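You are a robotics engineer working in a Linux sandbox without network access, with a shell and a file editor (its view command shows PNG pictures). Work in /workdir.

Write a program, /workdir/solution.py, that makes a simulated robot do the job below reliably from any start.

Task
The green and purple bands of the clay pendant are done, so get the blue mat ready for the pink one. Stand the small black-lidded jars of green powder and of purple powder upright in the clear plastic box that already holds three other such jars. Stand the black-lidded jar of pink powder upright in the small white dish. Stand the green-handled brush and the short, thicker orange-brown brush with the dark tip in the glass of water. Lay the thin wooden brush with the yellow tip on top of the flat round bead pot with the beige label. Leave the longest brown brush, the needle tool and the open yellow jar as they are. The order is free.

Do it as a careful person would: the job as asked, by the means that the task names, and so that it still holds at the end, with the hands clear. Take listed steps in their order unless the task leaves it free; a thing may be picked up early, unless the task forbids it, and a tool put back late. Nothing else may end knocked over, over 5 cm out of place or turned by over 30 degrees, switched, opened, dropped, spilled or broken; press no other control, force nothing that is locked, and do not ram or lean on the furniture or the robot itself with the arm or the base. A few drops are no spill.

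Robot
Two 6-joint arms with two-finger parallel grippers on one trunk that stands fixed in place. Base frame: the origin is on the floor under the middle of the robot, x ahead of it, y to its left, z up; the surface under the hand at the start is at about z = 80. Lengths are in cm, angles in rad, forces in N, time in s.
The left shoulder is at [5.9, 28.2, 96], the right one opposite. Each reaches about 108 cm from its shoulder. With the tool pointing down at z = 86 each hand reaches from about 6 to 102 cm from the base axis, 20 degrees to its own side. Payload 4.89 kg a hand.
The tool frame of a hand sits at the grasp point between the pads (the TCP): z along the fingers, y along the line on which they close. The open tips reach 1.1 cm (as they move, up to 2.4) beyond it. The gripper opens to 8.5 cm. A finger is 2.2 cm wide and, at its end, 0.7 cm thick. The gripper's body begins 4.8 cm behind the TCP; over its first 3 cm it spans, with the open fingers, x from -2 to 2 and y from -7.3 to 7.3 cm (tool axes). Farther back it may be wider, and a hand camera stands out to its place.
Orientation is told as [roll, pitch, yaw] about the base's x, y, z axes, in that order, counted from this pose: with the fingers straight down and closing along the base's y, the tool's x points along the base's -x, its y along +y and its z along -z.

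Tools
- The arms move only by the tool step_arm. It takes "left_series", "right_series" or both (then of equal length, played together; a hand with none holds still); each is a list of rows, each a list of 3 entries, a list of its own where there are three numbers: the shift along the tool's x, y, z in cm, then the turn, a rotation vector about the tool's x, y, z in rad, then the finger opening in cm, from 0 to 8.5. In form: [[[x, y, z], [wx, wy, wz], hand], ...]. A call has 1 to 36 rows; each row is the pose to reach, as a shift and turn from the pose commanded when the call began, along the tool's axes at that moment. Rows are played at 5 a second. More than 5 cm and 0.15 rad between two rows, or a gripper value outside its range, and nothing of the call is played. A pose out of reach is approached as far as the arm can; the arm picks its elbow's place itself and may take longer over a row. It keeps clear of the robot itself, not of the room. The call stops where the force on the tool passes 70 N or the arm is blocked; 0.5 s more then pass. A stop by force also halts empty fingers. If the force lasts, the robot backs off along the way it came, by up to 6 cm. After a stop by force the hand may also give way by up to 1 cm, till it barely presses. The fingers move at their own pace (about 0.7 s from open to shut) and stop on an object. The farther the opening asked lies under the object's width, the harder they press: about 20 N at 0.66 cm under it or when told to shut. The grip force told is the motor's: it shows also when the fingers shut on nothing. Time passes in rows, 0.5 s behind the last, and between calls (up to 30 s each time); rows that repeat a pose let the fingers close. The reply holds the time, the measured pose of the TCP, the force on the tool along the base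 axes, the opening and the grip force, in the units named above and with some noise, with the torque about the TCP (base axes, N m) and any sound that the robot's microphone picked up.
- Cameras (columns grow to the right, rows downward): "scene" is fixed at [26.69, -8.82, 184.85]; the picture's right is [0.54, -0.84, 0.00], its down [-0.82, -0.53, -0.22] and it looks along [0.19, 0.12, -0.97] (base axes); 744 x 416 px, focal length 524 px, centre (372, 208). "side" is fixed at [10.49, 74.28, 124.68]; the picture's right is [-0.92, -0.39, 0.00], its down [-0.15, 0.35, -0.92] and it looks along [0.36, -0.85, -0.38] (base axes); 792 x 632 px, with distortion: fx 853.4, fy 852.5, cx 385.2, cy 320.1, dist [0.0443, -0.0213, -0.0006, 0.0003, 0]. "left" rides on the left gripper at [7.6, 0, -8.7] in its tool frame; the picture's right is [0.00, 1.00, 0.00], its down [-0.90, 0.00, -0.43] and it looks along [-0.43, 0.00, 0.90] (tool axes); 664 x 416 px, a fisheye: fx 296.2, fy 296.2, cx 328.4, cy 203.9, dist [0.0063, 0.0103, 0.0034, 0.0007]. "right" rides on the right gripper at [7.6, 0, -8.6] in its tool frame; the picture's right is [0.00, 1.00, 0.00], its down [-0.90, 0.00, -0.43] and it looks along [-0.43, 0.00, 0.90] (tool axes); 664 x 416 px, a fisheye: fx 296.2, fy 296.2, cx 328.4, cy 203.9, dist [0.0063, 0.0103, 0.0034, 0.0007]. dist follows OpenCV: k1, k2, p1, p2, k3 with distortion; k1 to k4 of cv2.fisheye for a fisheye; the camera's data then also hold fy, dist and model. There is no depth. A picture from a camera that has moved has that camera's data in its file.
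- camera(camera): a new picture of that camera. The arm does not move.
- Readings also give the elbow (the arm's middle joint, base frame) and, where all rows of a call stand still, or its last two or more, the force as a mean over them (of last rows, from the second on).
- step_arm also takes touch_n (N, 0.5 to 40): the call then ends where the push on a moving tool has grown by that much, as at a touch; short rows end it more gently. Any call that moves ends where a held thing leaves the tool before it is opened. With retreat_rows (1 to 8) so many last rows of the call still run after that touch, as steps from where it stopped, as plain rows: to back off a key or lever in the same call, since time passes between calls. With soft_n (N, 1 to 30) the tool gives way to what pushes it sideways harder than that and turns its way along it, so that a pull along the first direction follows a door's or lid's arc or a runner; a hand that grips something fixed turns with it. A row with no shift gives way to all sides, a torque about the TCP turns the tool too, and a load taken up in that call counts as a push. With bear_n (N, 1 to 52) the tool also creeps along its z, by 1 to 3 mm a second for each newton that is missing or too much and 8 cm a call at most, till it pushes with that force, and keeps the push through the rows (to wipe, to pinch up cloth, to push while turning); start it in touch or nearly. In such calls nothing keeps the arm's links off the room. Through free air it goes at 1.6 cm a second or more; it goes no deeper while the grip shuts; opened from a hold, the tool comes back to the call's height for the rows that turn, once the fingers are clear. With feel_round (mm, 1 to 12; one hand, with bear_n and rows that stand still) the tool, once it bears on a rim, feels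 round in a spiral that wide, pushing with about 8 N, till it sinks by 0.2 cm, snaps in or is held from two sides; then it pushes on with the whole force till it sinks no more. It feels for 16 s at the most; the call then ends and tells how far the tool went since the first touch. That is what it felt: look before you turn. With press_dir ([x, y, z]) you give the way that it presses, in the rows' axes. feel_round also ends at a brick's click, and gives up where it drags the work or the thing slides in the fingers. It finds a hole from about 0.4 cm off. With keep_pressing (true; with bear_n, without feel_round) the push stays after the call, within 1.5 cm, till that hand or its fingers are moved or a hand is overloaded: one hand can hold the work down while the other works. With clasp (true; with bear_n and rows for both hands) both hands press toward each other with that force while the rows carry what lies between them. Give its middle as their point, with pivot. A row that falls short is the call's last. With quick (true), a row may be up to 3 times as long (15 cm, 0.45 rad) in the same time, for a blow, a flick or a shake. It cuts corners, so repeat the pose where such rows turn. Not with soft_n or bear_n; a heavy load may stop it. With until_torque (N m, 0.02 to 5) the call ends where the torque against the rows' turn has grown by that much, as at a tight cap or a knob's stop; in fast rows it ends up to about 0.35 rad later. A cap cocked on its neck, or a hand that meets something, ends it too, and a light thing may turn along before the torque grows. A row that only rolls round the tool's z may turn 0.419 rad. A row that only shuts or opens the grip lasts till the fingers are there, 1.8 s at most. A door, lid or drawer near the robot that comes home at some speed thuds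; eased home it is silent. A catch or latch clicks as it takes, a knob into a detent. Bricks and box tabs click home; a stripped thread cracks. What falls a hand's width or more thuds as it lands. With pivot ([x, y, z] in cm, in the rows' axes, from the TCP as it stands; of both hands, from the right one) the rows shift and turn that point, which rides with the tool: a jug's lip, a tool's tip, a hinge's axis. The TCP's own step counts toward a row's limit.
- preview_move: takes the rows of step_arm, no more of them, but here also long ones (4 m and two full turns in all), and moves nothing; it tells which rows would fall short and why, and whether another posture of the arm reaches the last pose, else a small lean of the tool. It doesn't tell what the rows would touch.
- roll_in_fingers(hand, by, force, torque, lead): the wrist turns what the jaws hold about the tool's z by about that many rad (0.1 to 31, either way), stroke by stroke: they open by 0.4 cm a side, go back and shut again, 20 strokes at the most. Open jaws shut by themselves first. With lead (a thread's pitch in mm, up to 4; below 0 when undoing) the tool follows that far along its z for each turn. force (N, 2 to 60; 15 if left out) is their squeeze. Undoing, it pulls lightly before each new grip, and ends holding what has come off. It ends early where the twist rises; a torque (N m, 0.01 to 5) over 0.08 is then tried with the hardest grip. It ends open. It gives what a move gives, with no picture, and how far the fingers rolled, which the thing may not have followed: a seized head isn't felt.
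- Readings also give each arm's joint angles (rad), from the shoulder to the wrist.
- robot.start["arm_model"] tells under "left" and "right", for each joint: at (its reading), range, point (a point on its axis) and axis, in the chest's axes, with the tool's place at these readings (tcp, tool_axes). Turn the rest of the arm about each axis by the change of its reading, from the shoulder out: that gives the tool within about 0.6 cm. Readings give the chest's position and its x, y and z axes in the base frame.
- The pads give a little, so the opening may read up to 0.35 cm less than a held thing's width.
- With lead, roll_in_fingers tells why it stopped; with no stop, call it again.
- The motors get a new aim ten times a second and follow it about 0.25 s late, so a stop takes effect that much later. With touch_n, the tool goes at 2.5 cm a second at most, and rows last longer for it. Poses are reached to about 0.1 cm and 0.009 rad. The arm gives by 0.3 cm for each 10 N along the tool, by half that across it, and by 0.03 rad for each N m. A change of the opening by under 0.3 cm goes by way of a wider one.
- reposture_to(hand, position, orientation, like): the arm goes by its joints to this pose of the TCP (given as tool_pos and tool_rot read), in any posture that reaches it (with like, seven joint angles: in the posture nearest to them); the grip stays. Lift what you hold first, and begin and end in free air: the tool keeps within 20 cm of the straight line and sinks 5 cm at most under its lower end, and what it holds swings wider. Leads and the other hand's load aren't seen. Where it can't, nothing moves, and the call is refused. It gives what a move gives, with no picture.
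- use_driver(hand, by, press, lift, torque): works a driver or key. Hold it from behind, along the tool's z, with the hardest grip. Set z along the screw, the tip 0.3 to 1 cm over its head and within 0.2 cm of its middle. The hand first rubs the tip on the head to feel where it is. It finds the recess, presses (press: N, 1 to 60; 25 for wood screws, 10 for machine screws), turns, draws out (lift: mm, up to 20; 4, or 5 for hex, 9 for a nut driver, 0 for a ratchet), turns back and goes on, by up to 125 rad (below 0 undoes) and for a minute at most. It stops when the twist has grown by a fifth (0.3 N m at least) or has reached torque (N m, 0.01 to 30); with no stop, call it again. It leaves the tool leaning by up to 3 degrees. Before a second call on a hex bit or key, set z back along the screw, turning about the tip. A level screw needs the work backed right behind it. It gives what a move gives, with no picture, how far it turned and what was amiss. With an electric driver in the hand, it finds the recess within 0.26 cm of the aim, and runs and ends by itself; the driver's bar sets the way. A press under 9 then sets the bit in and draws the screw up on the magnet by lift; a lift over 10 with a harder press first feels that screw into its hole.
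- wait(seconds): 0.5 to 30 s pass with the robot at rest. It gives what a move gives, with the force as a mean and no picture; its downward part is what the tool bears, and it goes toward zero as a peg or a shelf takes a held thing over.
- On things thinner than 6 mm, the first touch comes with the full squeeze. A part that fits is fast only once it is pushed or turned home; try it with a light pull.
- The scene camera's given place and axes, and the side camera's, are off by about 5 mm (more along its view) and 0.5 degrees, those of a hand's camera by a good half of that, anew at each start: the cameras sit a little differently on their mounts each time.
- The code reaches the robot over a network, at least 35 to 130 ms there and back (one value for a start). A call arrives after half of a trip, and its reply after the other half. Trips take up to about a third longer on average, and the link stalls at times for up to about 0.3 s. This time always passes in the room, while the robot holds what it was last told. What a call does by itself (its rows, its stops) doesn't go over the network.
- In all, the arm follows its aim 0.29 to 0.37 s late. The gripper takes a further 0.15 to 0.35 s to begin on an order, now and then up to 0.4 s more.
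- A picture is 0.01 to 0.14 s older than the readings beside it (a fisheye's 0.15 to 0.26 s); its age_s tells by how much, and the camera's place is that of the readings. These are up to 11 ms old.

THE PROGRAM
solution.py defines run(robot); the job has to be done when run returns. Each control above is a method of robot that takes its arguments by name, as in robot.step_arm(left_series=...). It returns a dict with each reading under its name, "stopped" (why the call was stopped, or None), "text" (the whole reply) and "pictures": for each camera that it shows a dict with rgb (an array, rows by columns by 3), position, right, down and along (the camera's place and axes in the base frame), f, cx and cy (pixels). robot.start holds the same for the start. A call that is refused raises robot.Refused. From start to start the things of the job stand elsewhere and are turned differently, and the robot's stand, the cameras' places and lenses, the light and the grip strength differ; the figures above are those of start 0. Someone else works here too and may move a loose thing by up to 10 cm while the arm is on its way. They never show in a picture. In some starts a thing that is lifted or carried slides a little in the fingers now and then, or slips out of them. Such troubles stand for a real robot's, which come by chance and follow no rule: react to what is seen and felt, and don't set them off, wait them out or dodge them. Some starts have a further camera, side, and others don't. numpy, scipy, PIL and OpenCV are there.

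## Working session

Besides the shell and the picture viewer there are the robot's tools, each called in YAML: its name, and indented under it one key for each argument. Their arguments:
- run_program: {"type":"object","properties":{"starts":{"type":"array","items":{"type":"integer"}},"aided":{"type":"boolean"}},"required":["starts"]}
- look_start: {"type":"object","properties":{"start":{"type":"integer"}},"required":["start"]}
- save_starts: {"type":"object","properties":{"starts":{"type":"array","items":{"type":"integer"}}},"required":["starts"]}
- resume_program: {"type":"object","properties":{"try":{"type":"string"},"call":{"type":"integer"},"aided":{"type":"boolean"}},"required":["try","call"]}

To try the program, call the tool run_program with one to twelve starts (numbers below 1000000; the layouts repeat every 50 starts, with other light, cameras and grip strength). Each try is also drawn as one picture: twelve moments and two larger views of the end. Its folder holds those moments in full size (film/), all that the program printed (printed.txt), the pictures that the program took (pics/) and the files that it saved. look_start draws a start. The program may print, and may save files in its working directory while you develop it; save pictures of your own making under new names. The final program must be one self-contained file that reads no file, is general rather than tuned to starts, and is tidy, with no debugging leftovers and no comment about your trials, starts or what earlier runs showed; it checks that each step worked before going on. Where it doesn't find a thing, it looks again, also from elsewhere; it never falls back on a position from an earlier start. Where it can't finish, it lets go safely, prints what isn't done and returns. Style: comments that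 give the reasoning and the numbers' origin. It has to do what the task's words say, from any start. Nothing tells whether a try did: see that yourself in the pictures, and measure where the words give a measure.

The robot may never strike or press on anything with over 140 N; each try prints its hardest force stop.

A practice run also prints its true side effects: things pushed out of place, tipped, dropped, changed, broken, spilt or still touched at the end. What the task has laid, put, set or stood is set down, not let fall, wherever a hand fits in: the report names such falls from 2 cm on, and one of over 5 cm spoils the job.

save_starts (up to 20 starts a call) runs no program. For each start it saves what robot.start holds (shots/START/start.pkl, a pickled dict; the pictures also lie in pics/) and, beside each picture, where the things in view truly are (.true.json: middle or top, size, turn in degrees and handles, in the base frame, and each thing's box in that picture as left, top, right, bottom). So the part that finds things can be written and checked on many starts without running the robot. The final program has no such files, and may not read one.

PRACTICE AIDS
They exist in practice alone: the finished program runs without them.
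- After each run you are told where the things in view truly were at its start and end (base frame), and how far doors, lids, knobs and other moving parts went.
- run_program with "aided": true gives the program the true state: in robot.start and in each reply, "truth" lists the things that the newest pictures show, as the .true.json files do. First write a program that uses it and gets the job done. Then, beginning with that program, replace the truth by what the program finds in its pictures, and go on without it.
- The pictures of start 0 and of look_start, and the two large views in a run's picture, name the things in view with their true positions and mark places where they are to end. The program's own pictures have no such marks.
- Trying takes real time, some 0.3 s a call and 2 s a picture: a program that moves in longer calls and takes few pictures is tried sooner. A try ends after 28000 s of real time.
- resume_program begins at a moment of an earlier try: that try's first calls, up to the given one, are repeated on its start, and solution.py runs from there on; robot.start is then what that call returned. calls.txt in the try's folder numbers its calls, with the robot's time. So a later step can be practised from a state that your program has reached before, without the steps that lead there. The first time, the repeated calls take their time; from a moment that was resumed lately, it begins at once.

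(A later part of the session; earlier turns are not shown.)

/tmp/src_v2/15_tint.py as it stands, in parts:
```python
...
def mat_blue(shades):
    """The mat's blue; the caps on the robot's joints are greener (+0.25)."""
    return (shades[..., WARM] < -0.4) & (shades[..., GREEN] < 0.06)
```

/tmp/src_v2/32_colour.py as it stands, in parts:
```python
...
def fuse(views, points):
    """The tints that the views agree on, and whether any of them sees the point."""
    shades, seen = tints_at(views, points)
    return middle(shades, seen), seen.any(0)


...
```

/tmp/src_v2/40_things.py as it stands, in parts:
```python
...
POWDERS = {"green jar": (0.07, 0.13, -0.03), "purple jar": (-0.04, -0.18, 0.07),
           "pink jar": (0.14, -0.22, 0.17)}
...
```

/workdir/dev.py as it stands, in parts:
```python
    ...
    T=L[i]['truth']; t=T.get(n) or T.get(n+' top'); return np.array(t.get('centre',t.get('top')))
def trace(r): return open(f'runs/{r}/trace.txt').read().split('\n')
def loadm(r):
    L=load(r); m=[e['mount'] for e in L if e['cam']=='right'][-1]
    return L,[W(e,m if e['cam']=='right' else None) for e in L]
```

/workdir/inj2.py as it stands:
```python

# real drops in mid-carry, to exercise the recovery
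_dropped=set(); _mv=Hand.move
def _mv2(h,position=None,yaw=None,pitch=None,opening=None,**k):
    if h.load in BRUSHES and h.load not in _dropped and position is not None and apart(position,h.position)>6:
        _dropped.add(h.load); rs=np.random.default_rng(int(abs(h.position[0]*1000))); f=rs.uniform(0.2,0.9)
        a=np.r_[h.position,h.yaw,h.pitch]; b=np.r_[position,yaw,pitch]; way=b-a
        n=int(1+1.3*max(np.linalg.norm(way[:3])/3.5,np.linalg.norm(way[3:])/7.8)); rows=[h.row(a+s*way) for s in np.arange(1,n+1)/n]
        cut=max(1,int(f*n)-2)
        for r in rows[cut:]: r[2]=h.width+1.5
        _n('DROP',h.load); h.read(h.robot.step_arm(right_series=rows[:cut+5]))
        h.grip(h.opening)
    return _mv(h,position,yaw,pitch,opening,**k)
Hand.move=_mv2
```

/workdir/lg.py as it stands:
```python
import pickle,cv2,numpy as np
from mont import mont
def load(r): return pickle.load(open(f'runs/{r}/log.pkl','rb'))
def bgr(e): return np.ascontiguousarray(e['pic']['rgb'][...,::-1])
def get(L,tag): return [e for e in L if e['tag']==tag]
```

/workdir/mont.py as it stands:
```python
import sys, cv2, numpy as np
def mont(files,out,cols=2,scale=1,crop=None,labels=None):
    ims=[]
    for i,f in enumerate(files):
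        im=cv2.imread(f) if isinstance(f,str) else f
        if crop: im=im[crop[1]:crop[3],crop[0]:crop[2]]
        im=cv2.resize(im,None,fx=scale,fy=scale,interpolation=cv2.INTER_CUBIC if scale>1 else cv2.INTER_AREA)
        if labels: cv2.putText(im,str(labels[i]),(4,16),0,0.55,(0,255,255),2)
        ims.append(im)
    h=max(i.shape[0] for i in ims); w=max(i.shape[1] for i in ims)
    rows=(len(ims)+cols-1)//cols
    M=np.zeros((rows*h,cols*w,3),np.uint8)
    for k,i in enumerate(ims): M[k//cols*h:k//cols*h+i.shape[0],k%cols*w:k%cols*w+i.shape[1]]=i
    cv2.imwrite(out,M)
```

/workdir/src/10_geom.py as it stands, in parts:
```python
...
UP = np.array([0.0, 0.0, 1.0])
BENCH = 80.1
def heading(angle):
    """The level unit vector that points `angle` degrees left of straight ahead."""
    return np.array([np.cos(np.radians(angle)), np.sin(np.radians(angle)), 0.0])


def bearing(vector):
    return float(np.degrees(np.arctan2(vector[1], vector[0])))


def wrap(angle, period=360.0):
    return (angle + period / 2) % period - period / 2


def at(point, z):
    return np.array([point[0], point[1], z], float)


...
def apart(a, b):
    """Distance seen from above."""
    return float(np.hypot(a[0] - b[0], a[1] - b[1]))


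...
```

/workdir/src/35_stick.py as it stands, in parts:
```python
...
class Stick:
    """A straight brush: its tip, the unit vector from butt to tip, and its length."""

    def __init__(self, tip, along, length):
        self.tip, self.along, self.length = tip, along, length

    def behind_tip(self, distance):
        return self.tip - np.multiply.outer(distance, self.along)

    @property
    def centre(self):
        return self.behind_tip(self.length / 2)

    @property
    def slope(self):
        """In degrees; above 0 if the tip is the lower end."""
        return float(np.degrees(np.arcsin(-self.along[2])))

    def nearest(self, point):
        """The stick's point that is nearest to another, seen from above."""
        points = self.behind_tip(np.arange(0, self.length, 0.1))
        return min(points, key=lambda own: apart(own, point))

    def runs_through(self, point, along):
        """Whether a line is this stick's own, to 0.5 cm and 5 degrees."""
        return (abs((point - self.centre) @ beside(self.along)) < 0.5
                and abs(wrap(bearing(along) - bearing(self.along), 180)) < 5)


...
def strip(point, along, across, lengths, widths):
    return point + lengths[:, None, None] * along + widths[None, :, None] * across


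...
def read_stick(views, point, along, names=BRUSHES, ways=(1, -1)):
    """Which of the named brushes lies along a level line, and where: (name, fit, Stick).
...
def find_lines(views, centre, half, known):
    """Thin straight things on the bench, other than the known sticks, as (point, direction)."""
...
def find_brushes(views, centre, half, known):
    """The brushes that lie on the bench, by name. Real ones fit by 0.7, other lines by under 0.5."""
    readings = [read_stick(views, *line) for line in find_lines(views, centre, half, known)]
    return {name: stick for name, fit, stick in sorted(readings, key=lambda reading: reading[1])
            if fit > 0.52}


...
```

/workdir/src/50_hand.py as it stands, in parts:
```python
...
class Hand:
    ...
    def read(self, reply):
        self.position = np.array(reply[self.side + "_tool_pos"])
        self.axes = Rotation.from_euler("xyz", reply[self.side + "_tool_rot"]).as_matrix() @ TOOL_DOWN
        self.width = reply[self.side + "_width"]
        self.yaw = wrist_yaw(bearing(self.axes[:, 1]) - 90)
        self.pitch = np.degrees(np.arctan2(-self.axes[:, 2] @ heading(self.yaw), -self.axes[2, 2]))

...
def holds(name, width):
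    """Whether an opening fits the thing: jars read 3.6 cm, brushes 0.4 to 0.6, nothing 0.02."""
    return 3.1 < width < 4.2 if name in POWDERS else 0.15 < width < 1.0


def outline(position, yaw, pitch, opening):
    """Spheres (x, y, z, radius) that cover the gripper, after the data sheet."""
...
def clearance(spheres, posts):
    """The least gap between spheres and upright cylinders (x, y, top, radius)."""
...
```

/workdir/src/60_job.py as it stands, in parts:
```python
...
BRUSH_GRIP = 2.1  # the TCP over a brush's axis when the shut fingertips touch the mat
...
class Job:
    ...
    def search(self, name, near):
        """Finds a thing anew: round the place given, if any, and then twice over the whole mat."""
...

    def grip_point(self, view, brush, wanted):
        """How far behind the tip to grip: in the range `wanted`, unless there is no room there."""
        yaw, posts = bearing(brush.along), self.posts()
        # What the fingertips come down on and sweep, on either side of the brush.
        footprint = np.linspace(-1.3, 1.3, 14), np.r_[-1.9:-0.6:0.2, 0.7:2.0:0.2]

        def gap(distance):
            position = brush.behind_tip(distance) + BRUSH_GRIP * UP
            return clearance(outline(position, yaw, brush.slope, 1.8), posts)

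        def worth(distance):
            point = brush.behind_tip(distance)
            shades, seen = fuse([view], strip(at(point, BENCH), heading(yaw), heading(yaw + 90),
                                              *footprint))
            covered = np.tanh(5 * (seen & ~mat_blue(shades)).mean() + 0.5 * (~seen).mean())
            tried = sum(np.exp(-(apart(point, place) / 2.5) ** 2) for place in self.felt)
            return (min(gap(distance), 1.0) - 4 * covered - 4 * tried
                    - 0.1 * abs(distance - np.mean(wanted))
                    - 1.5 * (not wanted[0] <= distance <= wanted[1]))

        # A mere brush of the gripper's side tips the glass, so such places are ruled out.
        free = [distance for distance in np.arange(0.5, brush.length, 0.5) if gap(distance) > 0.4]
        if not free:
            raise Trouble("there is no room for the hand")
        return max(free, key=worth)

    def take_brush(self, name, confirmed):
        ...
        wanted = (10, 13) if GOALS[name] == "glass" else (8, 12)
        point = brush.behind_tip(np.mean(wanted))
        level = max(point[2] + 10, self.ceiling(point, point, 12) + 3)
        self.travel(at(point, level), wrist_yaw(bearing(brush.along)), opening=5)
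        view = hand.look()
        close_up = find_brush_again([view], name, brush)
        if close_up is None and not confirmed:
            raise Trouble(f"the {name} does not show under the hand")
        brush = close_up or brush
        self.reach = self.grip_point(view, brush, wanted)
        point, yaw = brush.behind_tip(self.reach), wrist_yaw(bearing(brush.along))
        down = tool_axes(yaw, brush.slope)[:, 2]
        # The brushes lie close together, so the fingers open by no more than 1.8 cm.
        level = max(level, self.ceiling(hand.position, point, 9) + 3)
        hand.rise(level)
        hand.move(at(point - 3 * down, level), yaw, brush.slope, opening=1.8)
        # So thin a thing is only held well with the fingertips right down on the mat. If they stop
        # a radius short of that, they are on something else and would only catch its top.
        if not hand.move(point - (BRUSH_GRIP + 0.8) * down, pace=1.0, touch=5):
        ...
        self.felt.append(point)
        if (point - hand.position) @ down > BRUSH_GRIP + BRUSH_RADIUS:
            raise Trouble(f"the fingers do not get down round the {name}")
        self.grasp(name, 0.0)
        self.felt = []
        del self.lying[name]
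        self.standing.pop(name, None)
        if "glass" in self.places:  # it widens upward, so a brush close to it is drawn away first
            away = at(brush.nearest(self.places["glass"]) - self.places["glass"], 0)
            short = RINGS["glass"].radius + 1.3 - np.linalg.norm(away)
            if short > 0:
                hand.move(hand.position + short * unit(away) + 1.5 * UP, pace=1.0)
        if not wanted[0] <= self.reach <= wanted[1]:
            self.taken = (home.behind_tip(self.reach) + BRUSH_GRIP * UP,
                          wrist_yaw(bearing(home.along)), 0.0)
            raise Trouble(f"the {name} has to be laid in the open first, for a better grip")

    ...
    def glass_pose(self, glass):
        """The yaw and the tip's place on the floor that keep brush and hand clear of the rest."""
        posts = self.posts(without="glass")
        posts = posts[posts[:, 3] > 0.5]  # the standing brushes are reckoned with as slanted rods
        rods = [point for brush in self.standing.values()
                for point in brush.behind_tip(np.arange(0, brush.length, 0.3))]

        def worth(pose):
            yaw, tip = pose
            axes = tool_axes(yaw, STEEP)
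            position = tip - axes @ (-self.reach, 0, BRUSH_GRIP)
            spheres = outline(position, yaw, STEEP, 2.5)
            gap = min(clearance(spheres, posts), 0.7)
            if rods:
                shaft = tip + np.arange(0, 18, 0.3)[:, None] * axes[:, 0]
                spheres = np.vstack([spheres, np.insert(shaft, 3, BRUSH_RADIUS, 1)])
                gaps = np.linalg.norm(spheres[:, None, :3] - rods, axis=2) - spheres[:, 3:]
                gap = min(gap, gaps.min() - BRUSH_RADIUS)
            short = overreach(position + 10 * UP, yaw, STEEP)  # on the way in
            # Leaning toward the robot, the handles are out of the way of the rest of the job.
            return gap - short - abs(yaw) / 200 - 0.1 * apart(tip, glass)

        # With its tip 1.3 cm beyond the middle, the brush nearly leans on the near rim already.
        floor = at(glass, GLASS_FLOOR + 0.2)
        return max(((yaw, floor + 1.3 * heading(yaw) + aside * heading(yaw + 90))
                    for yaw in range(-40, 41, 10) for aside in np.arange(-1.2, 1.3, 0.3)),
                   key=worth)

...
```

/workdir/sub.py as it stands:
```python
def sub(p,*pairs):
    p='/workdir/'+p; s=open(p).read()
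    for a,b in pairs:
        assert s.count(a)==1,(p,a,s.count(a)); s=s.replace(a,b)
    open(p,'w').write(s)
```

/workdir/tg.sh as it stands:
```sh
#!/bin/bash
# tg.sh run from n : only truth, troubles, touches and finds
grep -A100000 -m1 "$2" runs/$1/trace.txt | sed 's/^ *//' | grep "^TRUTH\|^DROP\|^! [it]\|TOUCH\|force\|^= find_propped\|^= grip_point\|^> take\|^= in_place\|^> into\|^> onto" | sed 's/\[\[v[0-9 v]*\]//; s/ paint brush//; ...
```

run_program:
  starts: [52,55,57,61]
  aided: true

```text
start 52: the program ran to its end; ended at 1277 s after 561 calls; force stops 0; side effects: none; picture: runs/020_start52/film.png
truly, at the start (base frame, cm): green mica jar middle [60.0, -8.0, 81.8], turned 35.0 degrees; clear pigment box top [68.9, -25.6, 80.1], turned -116.0 degrees; purple mica jar middle [55.3, 24.9, 81.8], turned 92.0 degrees; pink mica jar middle [60.5, 18.1, 81.8], turned 28.0 degrees; mixing dish top [45.6, 25.2, 80.5], turned -12.0 degrees; thin paint brush middle [47.4, 6.7, 80.4], turned -69.0 degrees; water cup top [44.5, -6.9, 80.6], turned -90.0 degrees; round paint brush middle [41.2, 6.5, 80.4], turned 92.0 degrees; bead pot middle [57.2, 1.6, 80.7], turned 67.0 degrees; short paint brush middle [44.2, 4.5, 80.4], turned -79.0 degrees; green mica jar lid middle [60.0, -8.0, 83.0], turned 35.0 degrees; gold mica jar lid middle [63.8, -26.5, 83.0], turned -13.0 degrees; silver mica jar lid middle [67.3, -22.1, 81.9], turned 163.0 degrees; silver mica jar middle [66.9, -23.3, 81.9], turned 163.0 degrees; purple mica jar lid middle [55.3, 24.9, 83.0], turned 92.0 degrees; gold mica jar middle [63.8, -26.5, 81.8], turned -13.0 degrees
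truly, at the end (base frame, cm): green mica jar middle [72.0, -25.8, 81.8], turned 24.0 degrees; clear pigment box top [68.9, -25.7, 80.1], turned -116.0 degrees; purple mica jar middle [71.4, -21.4, 81.8], turned 142.0 degrees; pink mica jar middle [45.6, 25.4, 82.2], turned 28.0 degrees; mixing dish top [45.6, 25.2, 80.5], turned -12.0 degrees; thin paint brush middle [57.1, 2.8, 81.8], turned -85.0 degrees; water cup top [44.5, -6.9, 80.6], turned -90.0 degrees; round paint brush middle [57.3, 0.9, 82.3], turned 95.0 degrees; bead pot middle [57.2, 1.6, 80.7], turned 67.0 degrees; short paint brush middle [41.7, -6.8, 87.8], turned -1.0 degrees; glaze pot lid middle [58.0, -45.5, 84.3], turned 166.0 degrees; paper wipe middle [46.8, -52.8, 80.6]; clay scrap middle [54.0, -34.4, 84.6], turned 168.0 degrees; glaze pot middle [58.0, -45.5, 82.3], turned 166.0 degrees; clear plastic bag middle [53.8, -34.3, 84.5]; clay scrap middle [53.8, -34.6, 83.9], turned -124.0 degrees
Trouble: the yellow-tipped brush slipped out of the fingers.
Trouble: the short brush slipped out of the fingers.
Trouble: the short brush has to be laid in the open first, for a better grip.
Trouble: the green brush does not show under the hand.
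Trouble: the fingers missed the green brush.
Trouble: the fingers missed the green brush.
Trouble: the fingers missed the green brush.
Trouble: the fingers do not get down round the green brush.
Trouble: the green brush does not show under the hand.
Trouble: the fingers missed the green brush.
Trouble: the fingers missed the green brush.
Trouble: the fingers missed the green brush.
Trouble: the fingers do not get down round the green brush.
Trouble: the green brush does not show under the hand.
Trouble: the fingers missed the green brush.
Trouble: the fingers do not get down round the green brush.
Trouble: the green brush is not to be seen.
Not done: the green brush is not at the glass.

start 55: the program ran to its end; ended at 758 s after 366 calls; force stops 0; side effects: none; picture: runs/020_start55/film.png
truly, at the start (base frame, cm): green mica jar middle [60.0, -3.0, 81.8], turned 35.0 degrees; clear pigment box top [68.9, -20.6, 80.1], turned -116.0 degrees; purple mica jar middle [55.3, 29.9, 81.8], turned 92.0 degrees; pink mica jar middle [60.5, 23.1, 81.8], turned 28.0 degrees; mixing dish top [44.6, 30.7, 80.5], turned -32.0 degrees; thin paint brush middle [47.4, 11.7, 80.4], turned -69.0 degrees; water cup top [44.5, -1.9, 80.7], turned -90.0 degrees; round paint brush middle [41.2, 11.5, 80.4], turned 92.0 degrees; bead pot middle [57.2, 6.6, 80.7], turned 67.0 degrees; short paint brush middle [44.2, 9.5, 80.4], turned -79.0 degrees; gold mica jar lid middle [63.8, -21.5, 83.0], turned -13.0 degrees; clay scrap middle [54.0, -29.4, 84.6], turned 168.0 degrees; clear plastic bag middle [53.8, -29.3, 84.5]; clay scrap middle [53.8, -29.6, 83.9], turned -124.0 degrees; clay scrap middle [54.2, -29.3, 83.2], turned -170.0 degrees; gold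 mica jar middle [63.8, -21.5, 81.8], turned -13.0 degrees
truly, at the end (base frame, cm): green mica jar middle [72.1, -20.9, 81.8], turned 25.0 degrees; clear pigment box top [68.9, -20.6, 80.1], turned -116.0 degrees; purple mica jar middle [71.7, -16.6, 81.8], turned 156.0 degrees; pink mica jar middle [44.5, 30.7, 82.2], turned 28.0 degrees; mixing dish top [44.6, 30.7, 80.5], turned -32.0 degrees; thin paint brush middle [41.6, -1.0, 88.0], turned -3.0 degrees; water cup top [44.5, -1.9, 80.6], turned -89.0 degrees; round paint brush middle [57.3, 6.5, 81.8], turned 95.0 degrees; bead pot middle [57.2, 6.6, 80.7], turned 67.0 degrees; short paint brush middle [41.7, -1.8, 87.8], turned 1.0 degrees; paper wipe middle [46.8, -47.8, 80.6]; glaze pot lid middle [58.0, -40.5, 84.3], turned 166.0 degrees; round clay blank middle [46.8, -59.2, 80.7], turned -90.0 degrees; glaze pot middle [58.0, -40.5, 82.3], turned 166.0 degrees; baking tile middle [50.0, -62.5, 80.3], turned -87.0 degrees; oval clay ornament middle [52.8, -65.5, 80.7], turned -80.0 degrees
Trouble: the yellow-tipped brush slipped out of the fingers.
Trouble: the yellow-tipped brush has to be laid in the open first, for a better grip.
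Trouble: the short brush slipped out of the fingers.
Trouble: the short brush has to be laid in the open first, for a better grip.
Trouble: the green brush does not show under the hand.
Trouble: the green brush slipped out of the fingers.

start 57: the program ran to its end; ended at 719 s after 352 calls; force stops 0; side effects: none; picture: runs/020_start57/film.png
truly, at the start (base frame, cm): green mica jar middle [55.0, -13.0, 81.8], turned 35.0 degrees; clear pigment box top [63.9, -30.6, 80.1], turned -116.0 degrees; purple mica jar middle [50.3, 19.9, 81.8], turned 92.0 degrees; pink mica jar middle [55.5, 13.1, 81.8], turned 28.0 degrees; mixing dish top [37.8, 16.0, 80.5], turned 178.0 degrees; thin paint brush middle [42.4, 1.7, 80.4], turned -69.0 degrees; water cup top [39.5, -11.9, 80.6], turned -90.0 degrees; round paint brush middle [36.2, 1.5, 80.4], turned 92.0 degrees; bead pot middle [52.2, -3.4, 80.7], turned 67.0 degrees; short paint brush middle [39.2, -0.5, 80.4], turned -79.0 degrees; purple mica jar lid middle [50.3, 19.9, 83.0], turned 92.0 degrees; green mica jar lid middle [55.0, -13.0, 83.0], turned 35.0 degrees; gold mica jar lid middle [58.8, -31.5, 83.0], turned -13.0 degrees; silver mica jar lid middle [62.3, -27.1, 81.9], turned 163.0 degrees; silver mica jar middle [61.9, -28.3, 81.9], turned 163.0 degrees; copper mica jar lid middle [62.7, -31.5, 81.9], turned -155.0 degrees
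truly, at the end (base frame, cm): green mica jar middle [67.3, -30.8, 81.8], turned 24.0 degrees; clear pigment box top [63.9, -30.6, 80.1], turned -116.0 degrees; purple mica jar middle [67.5, -26.7, 81.8], turned 157.0 degrees; pink mica jar middle [37.9, 16.1, 82.2], turned 28.0 degrees; mixing dish top [37.8, 16.0, 80.5], turned 178.0 degrees; thin paint brush middle [36.6, -11.3, 88.0], turned 1.0 degrees; water cup top [39.5, -11.9, 80.6], turned -90.0 degrees; round paint brush middle [52.6, -3.5, 81.8], turned 90.0 degrees; bead pot middle [52.6, -3.4, 80.7], turned 68.0 degrees; short paint brush middle [36.7, -11.9, 87.8], turned 0.0 degrees; glaze pot lid middle [53.0, -50.5, 84.3], turned 166.0 degrees; clay scrap middle [49.0, -39.4, 84.6], turned 168.0 degrees; clear plastic bag middle [48.8, -39.3, 84.5]; clay scrap middle [48.8, -39.6, 83.9], turned -124.0 degrees; clay scrap middle [49.2, -39.3, 83.2], turned -170.0 degrees; glaze pot middle [53.0, -50.5, 82.3], turned 166.0 degrees
Trouble: the yellow-tipped brush slipped out of the fingers.
Trouble: the yellow-tipped brush has to be laid in the open first, for a better grip.
Trouble: the short brush slipped out of the fingers.
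Trouble: the green brush slipped out of the fingers.
Trouble: the green brush has to be laid in the open first, for a better grip.

start 61: the program ran to its end; ended at 1845 s after 779 calls; force stops 0; side effects: brush long on the floor; brush long was pushed out of place; brush long was dropped, not set down; brush long was to be left alone; picture: runs/020_start61/film.png
truly, at the start (base frame, cm): green mica jar middle [55.0, -3.0, 81.8], turned 35.0 degrees; clear pigment box top [63.9, -20.6, 80.1], turned -116.0 degrees; purple mica jar middle [50.3, 29.9, 81.8], turned 92.0 degrees; pink mica jar middle [55.5, 23.1, 81.8], turned 28.0 degrees; mixing dish top [39.8, 30.9, 80.5], turned -68.0 degrees; thin paint brush middle [42.4, 11.7, 80.4], turned -69.0 degrees; water cup top [39.5, -1.9, 80.7], turned -90.0 degrees; round paint brush middle [36.2, 11.5, 80.4], turned 92.0 degrees; bead pot middle [52.2, 6.6, 80.7], turned 67.0 degrees; short paint brush middle [39.2, 9.5, 80.4], turned -79.0 degrees; green mica jar lid middle [55.0, -3.0, 83.0], turned 35.0 degrees; purple mica jar lid middle [50.3, 29.9, 83.0], turned 92.0 degrees; gold mica jar lid middle [58.8, -21.5, 83.0], turned -13.0 degrees; silver mica jar lid middle [62.3, -17.1, 81.9], turned 163.0 degrees; silver mica jar middle [61.9, -18.3, 81.9], turned 163.0 degrees; gold mica jar middle [58.8, -21.5, 81.8], turned -13.0 degrees
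truly, at the end (base frame, cm): green mica jar middle [67.2, -20.8, 81.8], turned 25.0 degrees; clear pigment box top [63.9, -20.6, 80.1], turned -116.0 degrees; purple mica jar middle [67.0, -16.4, 81.8], turned 156.0 degrees; pink mica jar middle [39.8, 30.9, 82.2], turned 28.0 degrees; mixing dish top [39.8, 30.9, 80.5], turned -68.0 degrees; thin paint brush middle [36.6, -1.8, 88.0], turned 0.0 degrees; water cup top [39.5, -1.9, 80.6], turned -90.0 degrees; round paint brush middle [39.4, 10.3, 80.4], turned 106.0 degrees; bead pot middle [52.2, 6.6, 80.7], turned 67.0 degrees; short paint brush middle [39.1, 9.3, 80.4], turned -74.0 degrees; glaze pot lid middle [53.0, -40.5, 84.3], turned 166.0 degrees; paper wipe middle [41.8, -47.8, 80.6]; glaze pot middle [53.0, -40.5, 82.3], turned 166.0 degrees; round clay blank middle [41.8, -59.2, 80.7], turned -90.0 degrees; baking tile middle [45.0, -62.5, 80.3], turned -87.0 degrees; clay scrap middle [49.0, -29.4, 84.6], turned 168.0 degrees
Trouble: the yellow-tipped brush slipped out of the fingers.
Trouble: the fingers do not get down round the yellow-tipped brush.
Trouble: the fingers missed the yellow-tipped brush.
Trouble: the fingers missed the yellow-tipped brush.
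Trouble: the short brush does not show under the hand.
Trouble: the short brush has to be laid in the open first, for a better grip.
Trouble: the fingers do not get down round the short brush.
Trouble: the fingers missed the short brush.
Trouble: the fingers missed the short brush.
Trouble: the green brush slipped out of the fingers.
Trouble: the green brush has to be laid in the open first, for a better grip.
Trouble: the yellow-tipped brush is not to be seen.
Trouble: the short brush does not show under the hand.
Trouble: the fingers missed the short brush.
Trouble: the fingers missed the short brush.
Trouble: the fingers missed the short brush.
Trouble: the fingers missed the short brush.
Trouble: the fingers missed the yellow-tipped brush.
Trouble: the fingers missed the yellow-tipped brush.
Trouble: the yellow-tipped brush is not to be seen.
Trouble: the short brush does not show under the hand.
Trouble: the fingers missed the short brush.
Trouble: the fingers missed the short brush.
Trouble: the fingers missed the short brush.
Trouble: the fingers missed the short brush.
Not done: the yellow-tipped brush is not at the bead pot.
Not done: the short brush is not at the glass.
```

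```bash
cd /workdir && ./tg.sh 020_start52 DROP 16; echo; ./tg.sh 020_start61 DROP 52
```

```text
DROP yellow-tipped brush
TRUTH round [46.9  4.6 80.7] yaw 93.0 tilt 54
= in_place [ yellow-tipped brush] -> False (0.0s)
= in_place [ yellow-tipped brush] -> False (0.0s)
> take_brush [ yellow-tipped brush]
grip [46.89  5.37 80.4 ] yaw=93.4 el=-0 ) [8 12]] -> 8.00 (0.1s)
#132 r t 269.2 [46.73, 7.4, 82.54] [ 0. 93.] w 1.76 4  5 : TOUCH 
TRUTH thin [46.8  6.5 80.4] yaw -85.0 tilt 1
TRUTH round [46.8  4.6 80.9] yaw 93.0 tilt 41
TRUTH thin [47.5  7.1 81.8] yaw -87.0 tilt 1
TRUTH round [47.6  5.2 82.3] yaw 93.0 tilt 41
> onto_pot [ yellow-tipped brush False]
TRUTH thin [47.4  7.1 89.6] yaw -87.0 tilt 1
TRUTH round [47.5  5.2 90.2] yaw 93.0 tilt 41
TRUTH thin [57.5  0.7 89.3] yaw -87.0 tilt 1
TRUTH round [57.6 -1.2 89.8] yaw 93.0 tilt 41

DROP yellow-tipped brush
TRUTH round [40.3 10.6 80.5] yaw 96.0 tilt 42
TRUTH round [40.1 10.6 80.5] yaw 97.0 tilt 9
= in_place [ yellow-tipped brush] -> False (0.0s)
= in_place [ yellow-tipped brush] -> False (0.0s)
propped [40.22 10.71 80.55] yaw=96.7 el=-1 ) (5.1s)
> take_brush [ yellow-tipped brush]
grip [40.06 10.79 80.55] yaw=95.5 el=-1 ) [8 12]] -> 12.00 (0.0s)
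#131 r t 269.2 [40.23, 8.77, 83.09] [-1. 96.] w 1.86 4  4 : TOUCH 
TRUTH round [40.2 10.6 80.5] yaw 97.0 tilt 1
TRUTH short [39.3  9.5 80.4] yaw -79.0 tilt 14
! take_brush Trouble('the fingers do not get down round the yellow-tipped brush')
TRUTH round [39.9 10.6 80.4] yaw 98.0 tilt 45
TRUTH short [39.2  9.5 80.4] yaw -79.0 tilt 0
propped [39.98 10.59 80.77] yaw=98.6 el=1 ) (4.8s)
> take_brush [ yellow-tipped brush]
grip [39.98 10.59 80.77] yaw=98.6 el=1 ) [8 12]] -> 8.00 (0.1s)
#151 r t 309.1 [39.75, 12.67, 83.07] [ 1. 99.] w 1.84 4  5 : TOUCH 
TRUTH short [39.4  9.6 80.4] yaw -79.0 tilt 45
! take_brush Trouble('the fingers missed the yellow-tipped brush')
propped [40.14 10.71 80.67] yaw=100.0 el=1 ) (4.7s)
> take_brush [ yellow-tipped brush]
grip [40.14 10.71 80.67] yaw=100.0 el=1 ) [8 12]] -> 16.00 (0.0s)
#172 r t 351.4 [41.19, 4.81, 83.07] [  1. 100.] w 1.79 4  5 : TOUCH 
TRUTH short [39.4  9.6 80.5] yaw -78.0 tilt 53
TRUTH round [40.4 10.7 80.4] yaw 104.0 tilt 45
TRUTH short [39.9  9.7 80.5] yaw -77.0 tilt 146
! take_brush Trouble('the fingers missed the yellow-tipped brush')
TRUTH short [39.9  9.7 80.4] yaw -77.0 tilt 135
propped None (5.4s)
propped [48.88 -6.36 80.63] yaw=-7.5 el=0 ) (26.9s)
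> take_brush [ yellow-tipped brush]
grip [48.88 -6.36 80.63] yaw=-7.1 el=0 ) [8 12]] -> 8.00 (0.0s)
#205 r t 447.8 [50.8, -6.7, 82.53] [ 0. -7.] w 1.82 4  7 : TOUCH 
TRUTH long [44.8 -7.2 82. ] yaw -7.0 tilt 1
> onto_pot [ yellow-tipped brush False]
TRUTH long [44.8 -7.2 89.7] yaw -7.0 tilt 1
TRUTH long [46.4  7.4 89.6] yaw -7.0 tilt 1
TRUTH long [46.4  7.4 89.1] yaw -7.0 tilt 1
TRUTH long [46.4  7.4 89.6] yaw -7.0 tilt 1
TRUTH long [51.9 10.6 89.6] yaw -85.0 tilt 1
TRUTH long [51.9 10.6 84.9] yaw -85.0 tilt 1
TRUTH long [51.9 10.5 83.2] yaw -85.0 tilt 1
#216 r t 466.5 [52.38, 4.64, 83.99] [  0. -85.] w 0.78 2.5  8 : TOUCH 
TRUTH long [51.9 10.5 81.9] yaw -85.0 tilt 1
= in_place [ yellow-tipped brush] -> False (0.0s)
= in_place [ yellow-tipped brush] -> False (0.0s)
> take_brush [ short brush]
! take_brush Trouble('the short brush does not show under the hand')
propped [51.5  15.82 81.89] yaw=94.7 el=-0 ) (6.4s)
> take_brush [ short brush]
grip [51.38 16.01 81.89] yaw=94.7 el=-0 ) [10 13]] -> 7.50 (0.0s)
```

```bash
cd /workdir && cat > /tmp/t5.py <<'E'
import sys,re; sys.path.insert(0,'/workdir')
from dev import *
from multiprocessing import Pool
def one(d):
    r=d[5:]; L,Vs=loadm(r); n=[i for i,e in enumerate(L) if e['cam']=='right'][:6]; vs=[Vs[i] for i in n]
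    mat=np.array(eval(re.sub(r'(?<=[\d.\]])\s+(?=[-\d\[])',',',re.search(r'find_mat.*-> (\[\[.*\]\])',open(d+'/trace.txt').read())[1])))
    ls=find_lines(vs,mat.mean(0),np.ptp(mat[:,:2],axis=0)/2+9,[]); t=L[n[-1]]['truth']['long paint brush']
    out=[]
    for p,a in ls:
        nm,f,s=read_stick(vs,p,a); out.append(('*' if abs((p-t['centre'])@heading(t['yaw']+90))<1 and abs(wrap(bearing(a)-t['yaw'],180))<6 else '')+nm[:3]+'%.2f'%f)
    return r+' '+' '.join(out)
print('\n'.join(Pool(2).map(one,sorted(glob.glob('runs/020*')+glob.glob('runs/012*')[:8]))))
E
OMP_NUM_THREADS=1 python /tmp/t5.py; python - <<'E'
import glob,re,collections
W=collections.defaultdict(list)
for f in glob.glob('/workdir/runs/01[279]*/trace.txt')+glob.glob('/workdir/runs/00[89]*/trace.txt'):
    t=open(f).read().split('\n'); w=None
    for l in t:
        m=re.search(r' w (\S+) F',l)
        if m and ' r t' in l: w=float(m[1])
        m=re.search(r'> (?:into_glass|onto_pot) \[ (\w+)',l)
        if m: W[m[1]].append(w)
for k,v in W.items(): print(k,len(v),min(v),sorted(v)[len(v)//2],sorted(v)[-3:])
E
```

```text
012_start19 sho0.71 yel0.75 *lon0.53 yel0.27 nee0.59 gre0.65 sho0.04 gre0.26
012_start20 sho0.69 yel0.71 yel0.29 nee0.61 *lon0.54 gre0.65 sho0.10 gre0.29
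012_start21 sho0.67 yel0.70 yel0.20 *lon0.53 nee0.62 gre0.64 sho0.08 sho-0.07
012_start22 sho0.67 yel0.70 yel0.21 *lon0.55 nee0.60 gre0.64 sho0.13 sho0.16
012_start23 sho0.65 yel0.72 yel0.27 *lon0.54 nee0.59 gre0.64 sho0.03 sho0.07
012_start25 sho0.69 yel0.72 *lon0.53 yel0.27 nee0.60 gre0.63 sho0.13 gre0.05
012_start26 sho0.67 yel0.71 yel0.23 *lon0.54 nee0.60 gre0.64 sho0.09 gre0.09
012_start29 sho0.64 yel0.67 yel0.27 *lon0.54 nee0.58 gre0.63 sho0.07 gre0.03
020_start52 sho0.73 yel0.74 *lon0.53 yel0.28 nee0.63 gre0.66 sho0.20 gre0.23
020_start55 sho0.69 yel0.72 yel0.29 *lon0.50 nee0.59 gre0.65 sho0.09 gre0.19
020_start57 sho0.68 yel0.72 lon0.32 *lon0.54 nee0.60 gre0.64 sho0.06 lon0.30
020_start61 sho0.68 yel0.70 yel0.34 *lon0.44 nee0.62 gre0.64 sho0.15 gre0.09
yellow 41 0.47 0.52 [0.54, 0.55, 0.57]
short 40 0.55 0.6 [0.62, 0.63, 0.63]
green 43 0.42 0.48 [0.5, 0.5, 0.51]
```

```bash
cd /workdir && python - <<'E'
from sub import sub
sub('src/35_stick.py',
('''    """The brushes that lie on the bench, by name. Real ones fit by 0.7, other lines by under 0.5."""
''','''    """The brushes that lie flat on the bench, by name.

    They fit by 0.6 to 0.75, and other lines by under 0.35. The glass hides a part of the long
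    brush, and less will do for that: it is only looked for in order to be avoided.
    """
'''),
('''            if fit > 0.52}''','''            if fit > (0.3 if name == "long brush" else 0.5)}'''),
('''    def nearest(self, point):
        """The stick's point that is nearest to another, seen from above."""
        points = self.behind_tip(np.arange(0, self.length, 0.1))
        return min(points, key=lambda own: apart(own, point))
''','''    @property
    def points(self):
        return self.behind_tip(np.arange(0, self.length, 0.3))
'''))
sub('src/50_hand.py',
('''    """Whether an opening fits the thing: jars read 3.6 cm, brushes 0.4 to 0.6, nothing 0.02."""
    return 3.1 < width < 4.2 if name in POWDERS else 0.15 < width < 1.0''',
'''    """Whether an opening fits the thing.

    Jars read 3.6 cm, the job's brushes 0.4 to 0.63, the long brush 0.78 and empty fingers 0.02.
    """
    return 3.1 < width < 4.2 if name in POWDERS else 0.15 < width < 0.73'''))
s=open('src/60_job.py').read()
a=s.index('    def grip_point'); b=s.index('        # A mere brush')
s=s[:a]+'''    def grip_point(self, view, name, wanted):
        """How far behind the tip to grip: in the range `wanted`, unless there is no room there."""
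        brush, posts = self.lying[name], self.posts()
        yaw = bearing(brush.along)
        axes = np.array([heading(yaw), heading(yaw + 90)])
        # What the fingertips come down on and sweep: 2.2 cm wide, to 1.6 cm on either side.
        footprint = np.linspace(-1.3, 1.3, 14), np.r_[-1.9:-0.6:0.2, 0.7:2.0:0.2]

        def gap(distance):
            position = brush.behind_tip(distance) + BRUSH_GRIP * UP
            return clearance(outline(position, yaw, brush.slope, 1.8), posts)

        def worth(distance):
            point = brush.behind_tip(distance)
            crossed = any((np.abs((other.points - point) @ axes.T) < (1.3, 1.9)).all(1).any()
                          for other in self.lying.values() if other is not brush)
            shades, seen = fuse([view], strip(at(point, BENCH), *axes, *footprint))
            covered = np.tanh(5 * (seen & ~mat_blue(shades)).mean() + 0.5 * (~seen).mean())
            tried = sum(np.exp(-(apart(point, place) / 2.5) ** 2) for place in self.felt)
            # Another brush between the fingers is worst; what covers the mat may be mere paper.
            return (min(gap(distance), 1.0) - 6 * crossed - 4 * tried - 3 * covered
                    - 1.5 * (not wanted[0] <= distance <= wanted[1])
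                    - 0.1 * abs(distance - np.mean(wanted)))

'''+s[b:]
open('src/60_job.py','w').write(s)
sub('src/60_job.py',
('''        brush = close_up or brush
        self.reach = self.grip_point(view, brush, wanted)
''','''        brush = self.lying[name] = close_up or brush
        self.reach = self.grip_point(view, name, wanted)
'''),
('''            away = at(brush.nearest(self.places["glass"]) - self.places["glass"], 0)
''','''            away = min((brush.points - self.places["glass"]) * (1, 1, 0), key=np.linalg.norm)
'''),
('''        rods = [point for brush in self.standing.values()
                for point in brush.behind_tip(np.arange(0, brush.length, 0.3))]
''','''        rods = [point for brush in self.standing.values() for point in brush.points]
'''),
('''        # A mere brush of the gripper's side tips the glass, so such places are ruled out.''',
 '''        # A graze of the gripper tips the glass before it is felt, so such places are ruled out.'''))
E
sed -i 's/s\/^= grip_point \\\[ v\[0-9\]\*\/grip\//s\/^= grip_point.*->\/grip\//' tg.sh; ./build.sh dev inj2.py
```

```text
1586 lines
```

run_program:
  starts: [52,61,63,69]
  aided: true

```text
start 52: the program ran to its end; ended at 596 s after 292 calls; force stops 0; side effects: none; picture: runs/021_start52/film.png
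truly, at the start (base frame, cm): green mica jar middle [60.0, -8.0, 81.8], turned 35.0 degrees; clear pigment box top [68.9, -25.6, 80.1], turned -116.0 degrees; purple mica jar middle [55.3, 24.9, 81.8], turned 92.0 degrees; pink mica jar middle [60.5, 18.1, 81.8], turned 28.0 degrees; mixing dish top [45.6, 25.2, 80.5], turned -12.0 degrees; thin paint brush middle [47.4, 6.7, 80.4], turned -69.0 degrees; water cup top [44.5, -6.9, 80.6], turned -90.0 degrees; round paint brush middle [41.2, 6.5, 80.4], turned 92.0 degrees; bead pot middle [57.2, 1.6, 80.7], turned 67.0 degrees; short paint brush middle [44.2, 4.5, 80.4], turned -79.0 degrees; green mica jar lid middle [60.0, -8.0, 83.0], turned 35.0 degrees; gold mica jar lid middle [63.8, -26.5, 83.0], turned -13.0 degrees; silver mica jar lid middle [67.3, -22.1, 81.9], turned 163.0 degrees; silver mica jar middle [66.9, -23.3, 81.9], turned 163.0 degrees; purple mica jar lid middle [55.3, 24.9, 83.0], turned 92.0 degrees; gold mica jar middle [63.8, -26.5, 81.8], turned -13.0 degrees
truly, at the end (base frame, cm): green mica jar middle [71.9, -25.7, 81.8], turned 25.0 degrees; clear pigment box top [68.9, -25.6, 80.1], turned -116.0 degrees; purple mica jar middle [71.4, -21.4, 81.8], turned 143.0 degrees; pink mica jar middle [45.5, 25.2, 82.2], turned 28.0 degrees; mixing dish top [45.6, 25.2, 80.5], turned -12.0 degrees; thin paint brush middle [41.6, -6.1, 88.0], turned -1.0 degrees; water cup top [44.5, -6.9, 80.6], turned -90.0 degrees; round paint brush middle [57.3, 1.7, 81.8], turned 95.0 degrees; bead pot middle [57.2, 1.6, 80.7], turned 67.0 degrees; short paint brush middle [41.7, -6.8, 87.8], turned 1.0 degrees; glaze pot lid middle [58.0, -45.5, 84.3], turned 166.0 degrees; paper wipe middle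 [46.8, -52.8, 80.6]; clay scrap middle [54.0, -34.4, 84.6], turned 168.0 degrees; glaze pot middle [58.0, -45.5, 82.3], turned 166.0 degrees; clear plastic bag middle [53.8, -34.3, 84.5]; clay scrap middle [53.8, -34.6, 83.9], turned -124.0 degrees
Trouble: the yellow-tipped brush slipped out of the fingers.
Trouble: the short brush slipped out of the fingers.
Trouble: the green brush slipped out of the fingers.

start 61: the program ran to its end; ended at 684 s after 340 calls; force stops 0; side effects: none; picture: runs/021_start61/film.png
truly, at the start (base frame, cm): green mica jar middle [55.0, -3.0, 81.8], turned 35.0 degrees; clear pigment box top [63.9, -20.6, 80.1], turned -116.0 degrees; purple mica jar middle [50.3, 29.9, 81.8], turned 92.0 degrees; pink mica jar middle [55.5, 23.1, 81.8], turned 28.0 degrees; mixing dish top [39.8, 30.9, 80.5], turned -68.0 degrees; thin paint brush middle [42.4, 11.7, 80.4], turned -69.0 degrees; water cup top [39.5, -1.9, 80.7], turned -90.0 degrees; round paint brush middle [36.2, 11.5, 80.4], turned 92.0 degrees; bead pot middle [52.2, 6.6, 80.7], turned 67.0 degrees; short paint brush middle [39.2, 9.5, 80.4], turned -79.0 degrees; green mica jar lid middle [55.0, -3.0, 83.0], turned 35.0 degrees; purple mica jar lid middle [50.3, 29.9, 83.0], turned 92.0 degrees; gold mica jar lid middle [58.8, -21.5, 83.0], turned -13.0 degrees; silver mica jar lid middle [62.3, -17.1, 81.9], turned 163.0 degrees; silver mica jar middle [61.9, -18.3, 81.9], turned 163.0 degrees; gold mica jar middle [58.8, -21.5, 81.8], turned -13.0 degrees
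truly, at the end (base frame, cm): green mica jar middle [66.9, -20.9, 81.8], turned 24.0 degrees; clear pigment box top [63.9, -20.6, 80.1], turned -116.0 degrees; purple mica jar middle [66.6, -16.7, 81.8], turned 141.0 degrees; pink mica jar middle [39.7, 30.9, 82.2], turned 28.0 degrees; mixing dish top [39.8, 30.9, 80.5], turned -68.0 degrees; thin paint brush middle [36.6, -2.5, 88.0], turned 1.0 degrees; water cup top [39.5, -1.9, 80.6], turned -90.0 degrees; round paint brush middle [52.3, 6.5, 81.8], turned 95.0 degrees; bead pot middle [52.2, 6.6, 80.7], turned 67.0 degrees; short paint brush middle [36.7, -1.8, 87.8], turned 0.0 degrees; glaze pot lid middle [53.0, -40.5, 84.3], turned 166.0 degrees; paper wipe middle [41.8, -47.8, 80.6]; glaze pot middle [53.0, -40.5, 82.3], turned 166.0 degrees; round clay blank middle [41.8, -59.2, 80.7], turned -90.0 degrees; baking tile middle [45.0, -62.5, 80.3], turned -87.0 degrees; clay scrap middle [49.0, -29.4, 84.6], turned 168.0 degrees
Trouble: the yellow-tipped brush slipped out of the fingers.
Trouble: the fingers do not get down round the yellow-tipped brush.
Trouble: the yellow-tipped brush has to be laid in the open first, for a better grip.
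Trouble: the short brush slipped out of the fingers.
Trouble: the green brush slipped out of the fingers.

start 63: the program ran to its end; ended at 684 s after 348 calls; force stops 0; side effects: none; picture: runs/021_start63/film.png
truly, at the start (base frame, cm): green mica jar middle [65.0, -7.9, 81.8], turned 35.0 degrees; clear pigment box top [73.9, -25.6, 80.1], turned -116.0 degrees; purple mica jar middle [60.3, 24.9, 81.8], turned 92.0 degrees; pink mica jar middle [65.5, 18.1, 81.8], turned 28.0 degrees; mixing dish top [51.4, 25.4, 80.5], turned -19.0 degrees; thin paint brush middle [52.4, 6.7, 80.4], turned -69.0 degrees; water cup top [49.5, -6.9, 80.6], turned -90.0 degrees; round paint brush middle [46.2, 6.5, 80.4], turned 92.0 degrees; bead pot middle [62.2, 1.6, 80.7], turned 67.0 degrees; short paint brush middle [49.2, 4.5, 80.4], turned -79.0 degrees; brush water glass middle [49.5, -6.8, 83.9], turned -90.0 degrees; long paint brush middle [54.9, -10.8, 80.5], turned -7.0 degrees; purple mica jar lid middle [60.3, 24.9, 83.0], turned 92.0 degrees; green mica jar lid middle [65.0, -7.9, 83.0], turned 35.0 degrees; glitter pot lid middle [57.9, -7.1, 80.9], turned -70.0 degrees; mixing dish middle [51.4, 25.4, 81.5], turned -19.0 degrees
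truly, at the end (base frame, cm): green mica jar middle [77.0, -25.8, 81.8], turned 25.0 degrees; clear pigment box top [73.9, -25.6, 80.1], turned -116.0 degrees; purple mica jar middle [76.4, -21.4, 81.8], turned 141.0 degrees; pink mica jar middle [51.3, 25.4, 82.2], turned 28.0 degrees; mixing dish top [51.4, 25.4, 80.5], turned -19.0 degrees; thin paint brush middle [46.6, -6.1, 88.0], turned 0.0 degrees; water cup top [49.5, -6.9, 80.6], turned -90.0 degrees; round paint brush middle [62.2, 1.6, 81.8], turned 95.0 degrees; bead pot middle [62.2, 1.6, 80.7], turned 67.0 degrees; short paint brush middle [46.7, -6.8, 87.8], turned 1.0 degrees; paper wipe middle [51.8, -52.8, 80.6]; glaze pot lid middle [63.0, -45.5, 84.3], turned 166.0 degrees; clay scrap middle [59.0, -34.4, 84.6], turned 168.0 degrees; round clay blank middle [51.8, -64.2, 80.7], turned -90.0 degrees; clear plastic bag middle [58.8, -34.3, 84.5]; clay scrap middle [58.8, -34.6, 83.9], turned -124.0 degrees
Trouble: the yellow-tipped brush slipped out of the fingers.
Trouble: the yellow-tipped brush has to be laid in the open first, for a better grip.
Trouble: the short brush slipped out of the fingers.
Trouble: the short brush slipped out of the fingers.
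Trouble: the green brush slipped out of the fingers.

start 69: the program ran to its end; ended at 684 s after 342 calls; force stops 0; side effects: none; picture: runs/021_start69/film.png
truly, at the start (base frame, cm): green mica jar middle [60.0, -8.0, 81.8], turned 35.0 degrees; clear pigment box top [68.9, -25.6, 80.1], turned -116.0 degrees; purple mica jar middle [55.3, 24.9, 81.8], turned 92.0 degrees; pink mica jar middle [60.5, 18.1, 81.8], turned 28.0 degrees; mixing dish top [45.5, 25.7, 80.5], turned 108.0 degrees; thin paint brush middle [47.4, 6.7, 80.4], turned -69.0 degrees; water cup top [44.5, -6.9, 80.7], turned -90.0 degrees; round paint brush middle [41.2, 6.5, 80.4], turned 92.0 degrees; bead pot middle [57.2, 1.6, 80.7], turned 67.0 degrees; short paint brush middle [44.2, 4.5, 80.4], turned -79.0 degrees; purple mica jar lid middle [55.3, 24.9, 83.0], turned 92.0 degrees; mixing dish middle [45.5, 25.7, 81.5], turned 108.0 degrees; pink mica jar lid middle [60.5, 18.1, 83.0], turned 28.0 degrees; oval clay pendant middle [50.0, 17.3, 80.3], turned -60.0 degrees; paper scrap middle [48.7, 16.5, 80.3]; gold mica jar lid middle [63.8, -26.5, 83.0], turned -13.0 degrees
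truly, at the end (base frame, cm): green mica jar middle [72.1, -25.8, 81.8], turned 25.0 degrees; clear pigment box top [68.9, -25.6, 80.1], turned -116.0 degrees; purple mica jar middle [71.8, -21.2, 81.8], turned 156.0 degrees; pink mica jar middle [45.5, 25.6, 82.2], turned 28.0 degrees; mixing dish top [45.5, 25.7, 80.5], turned 108.0 degrees; thin paint brush middle [41.5, -6.3, 88.0], turned -2.0 degrees; water cup top [44.5, -6.9, 80.6], turned -89.0 degrees; round paint brush middle [57.1, 1.7, 81.8], turned 95.0 degrees; bead pot middle [57.2, 1.6, 80.7], turned 67.0 degrees; short paint brush middle [41.7, -7.0, 87.8], turned 0.0 degrees; glaze pot lid middle [58.0, -45.5, 84.3], turned 166.0 degrees; paper wipe middle [46.8, -52.8, 80.6]; clay scrap middle [54.0, -34.4, 84.6], turned 168.0 degrees; glaze pot middle [58.0, -45.5, 82.3], turned 166.0 degrees; clear plastic bag middle [53.8, -34.3, 84.5]; clay scrap middle [53.8, -34.6, 83.9], turned -124.0 degrees
Trouble: the yellow-tipped brush slipped out of the fingers.
Trouble: the fingers do not get down round the yellow-tipped brush.
Trouble: the yellow-tipped brush has to be laid in the open first, for a better grip.
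Trouble: the short brush slipped out of the fingers.
Trouble: the green brush slipped out of the fingers.
```

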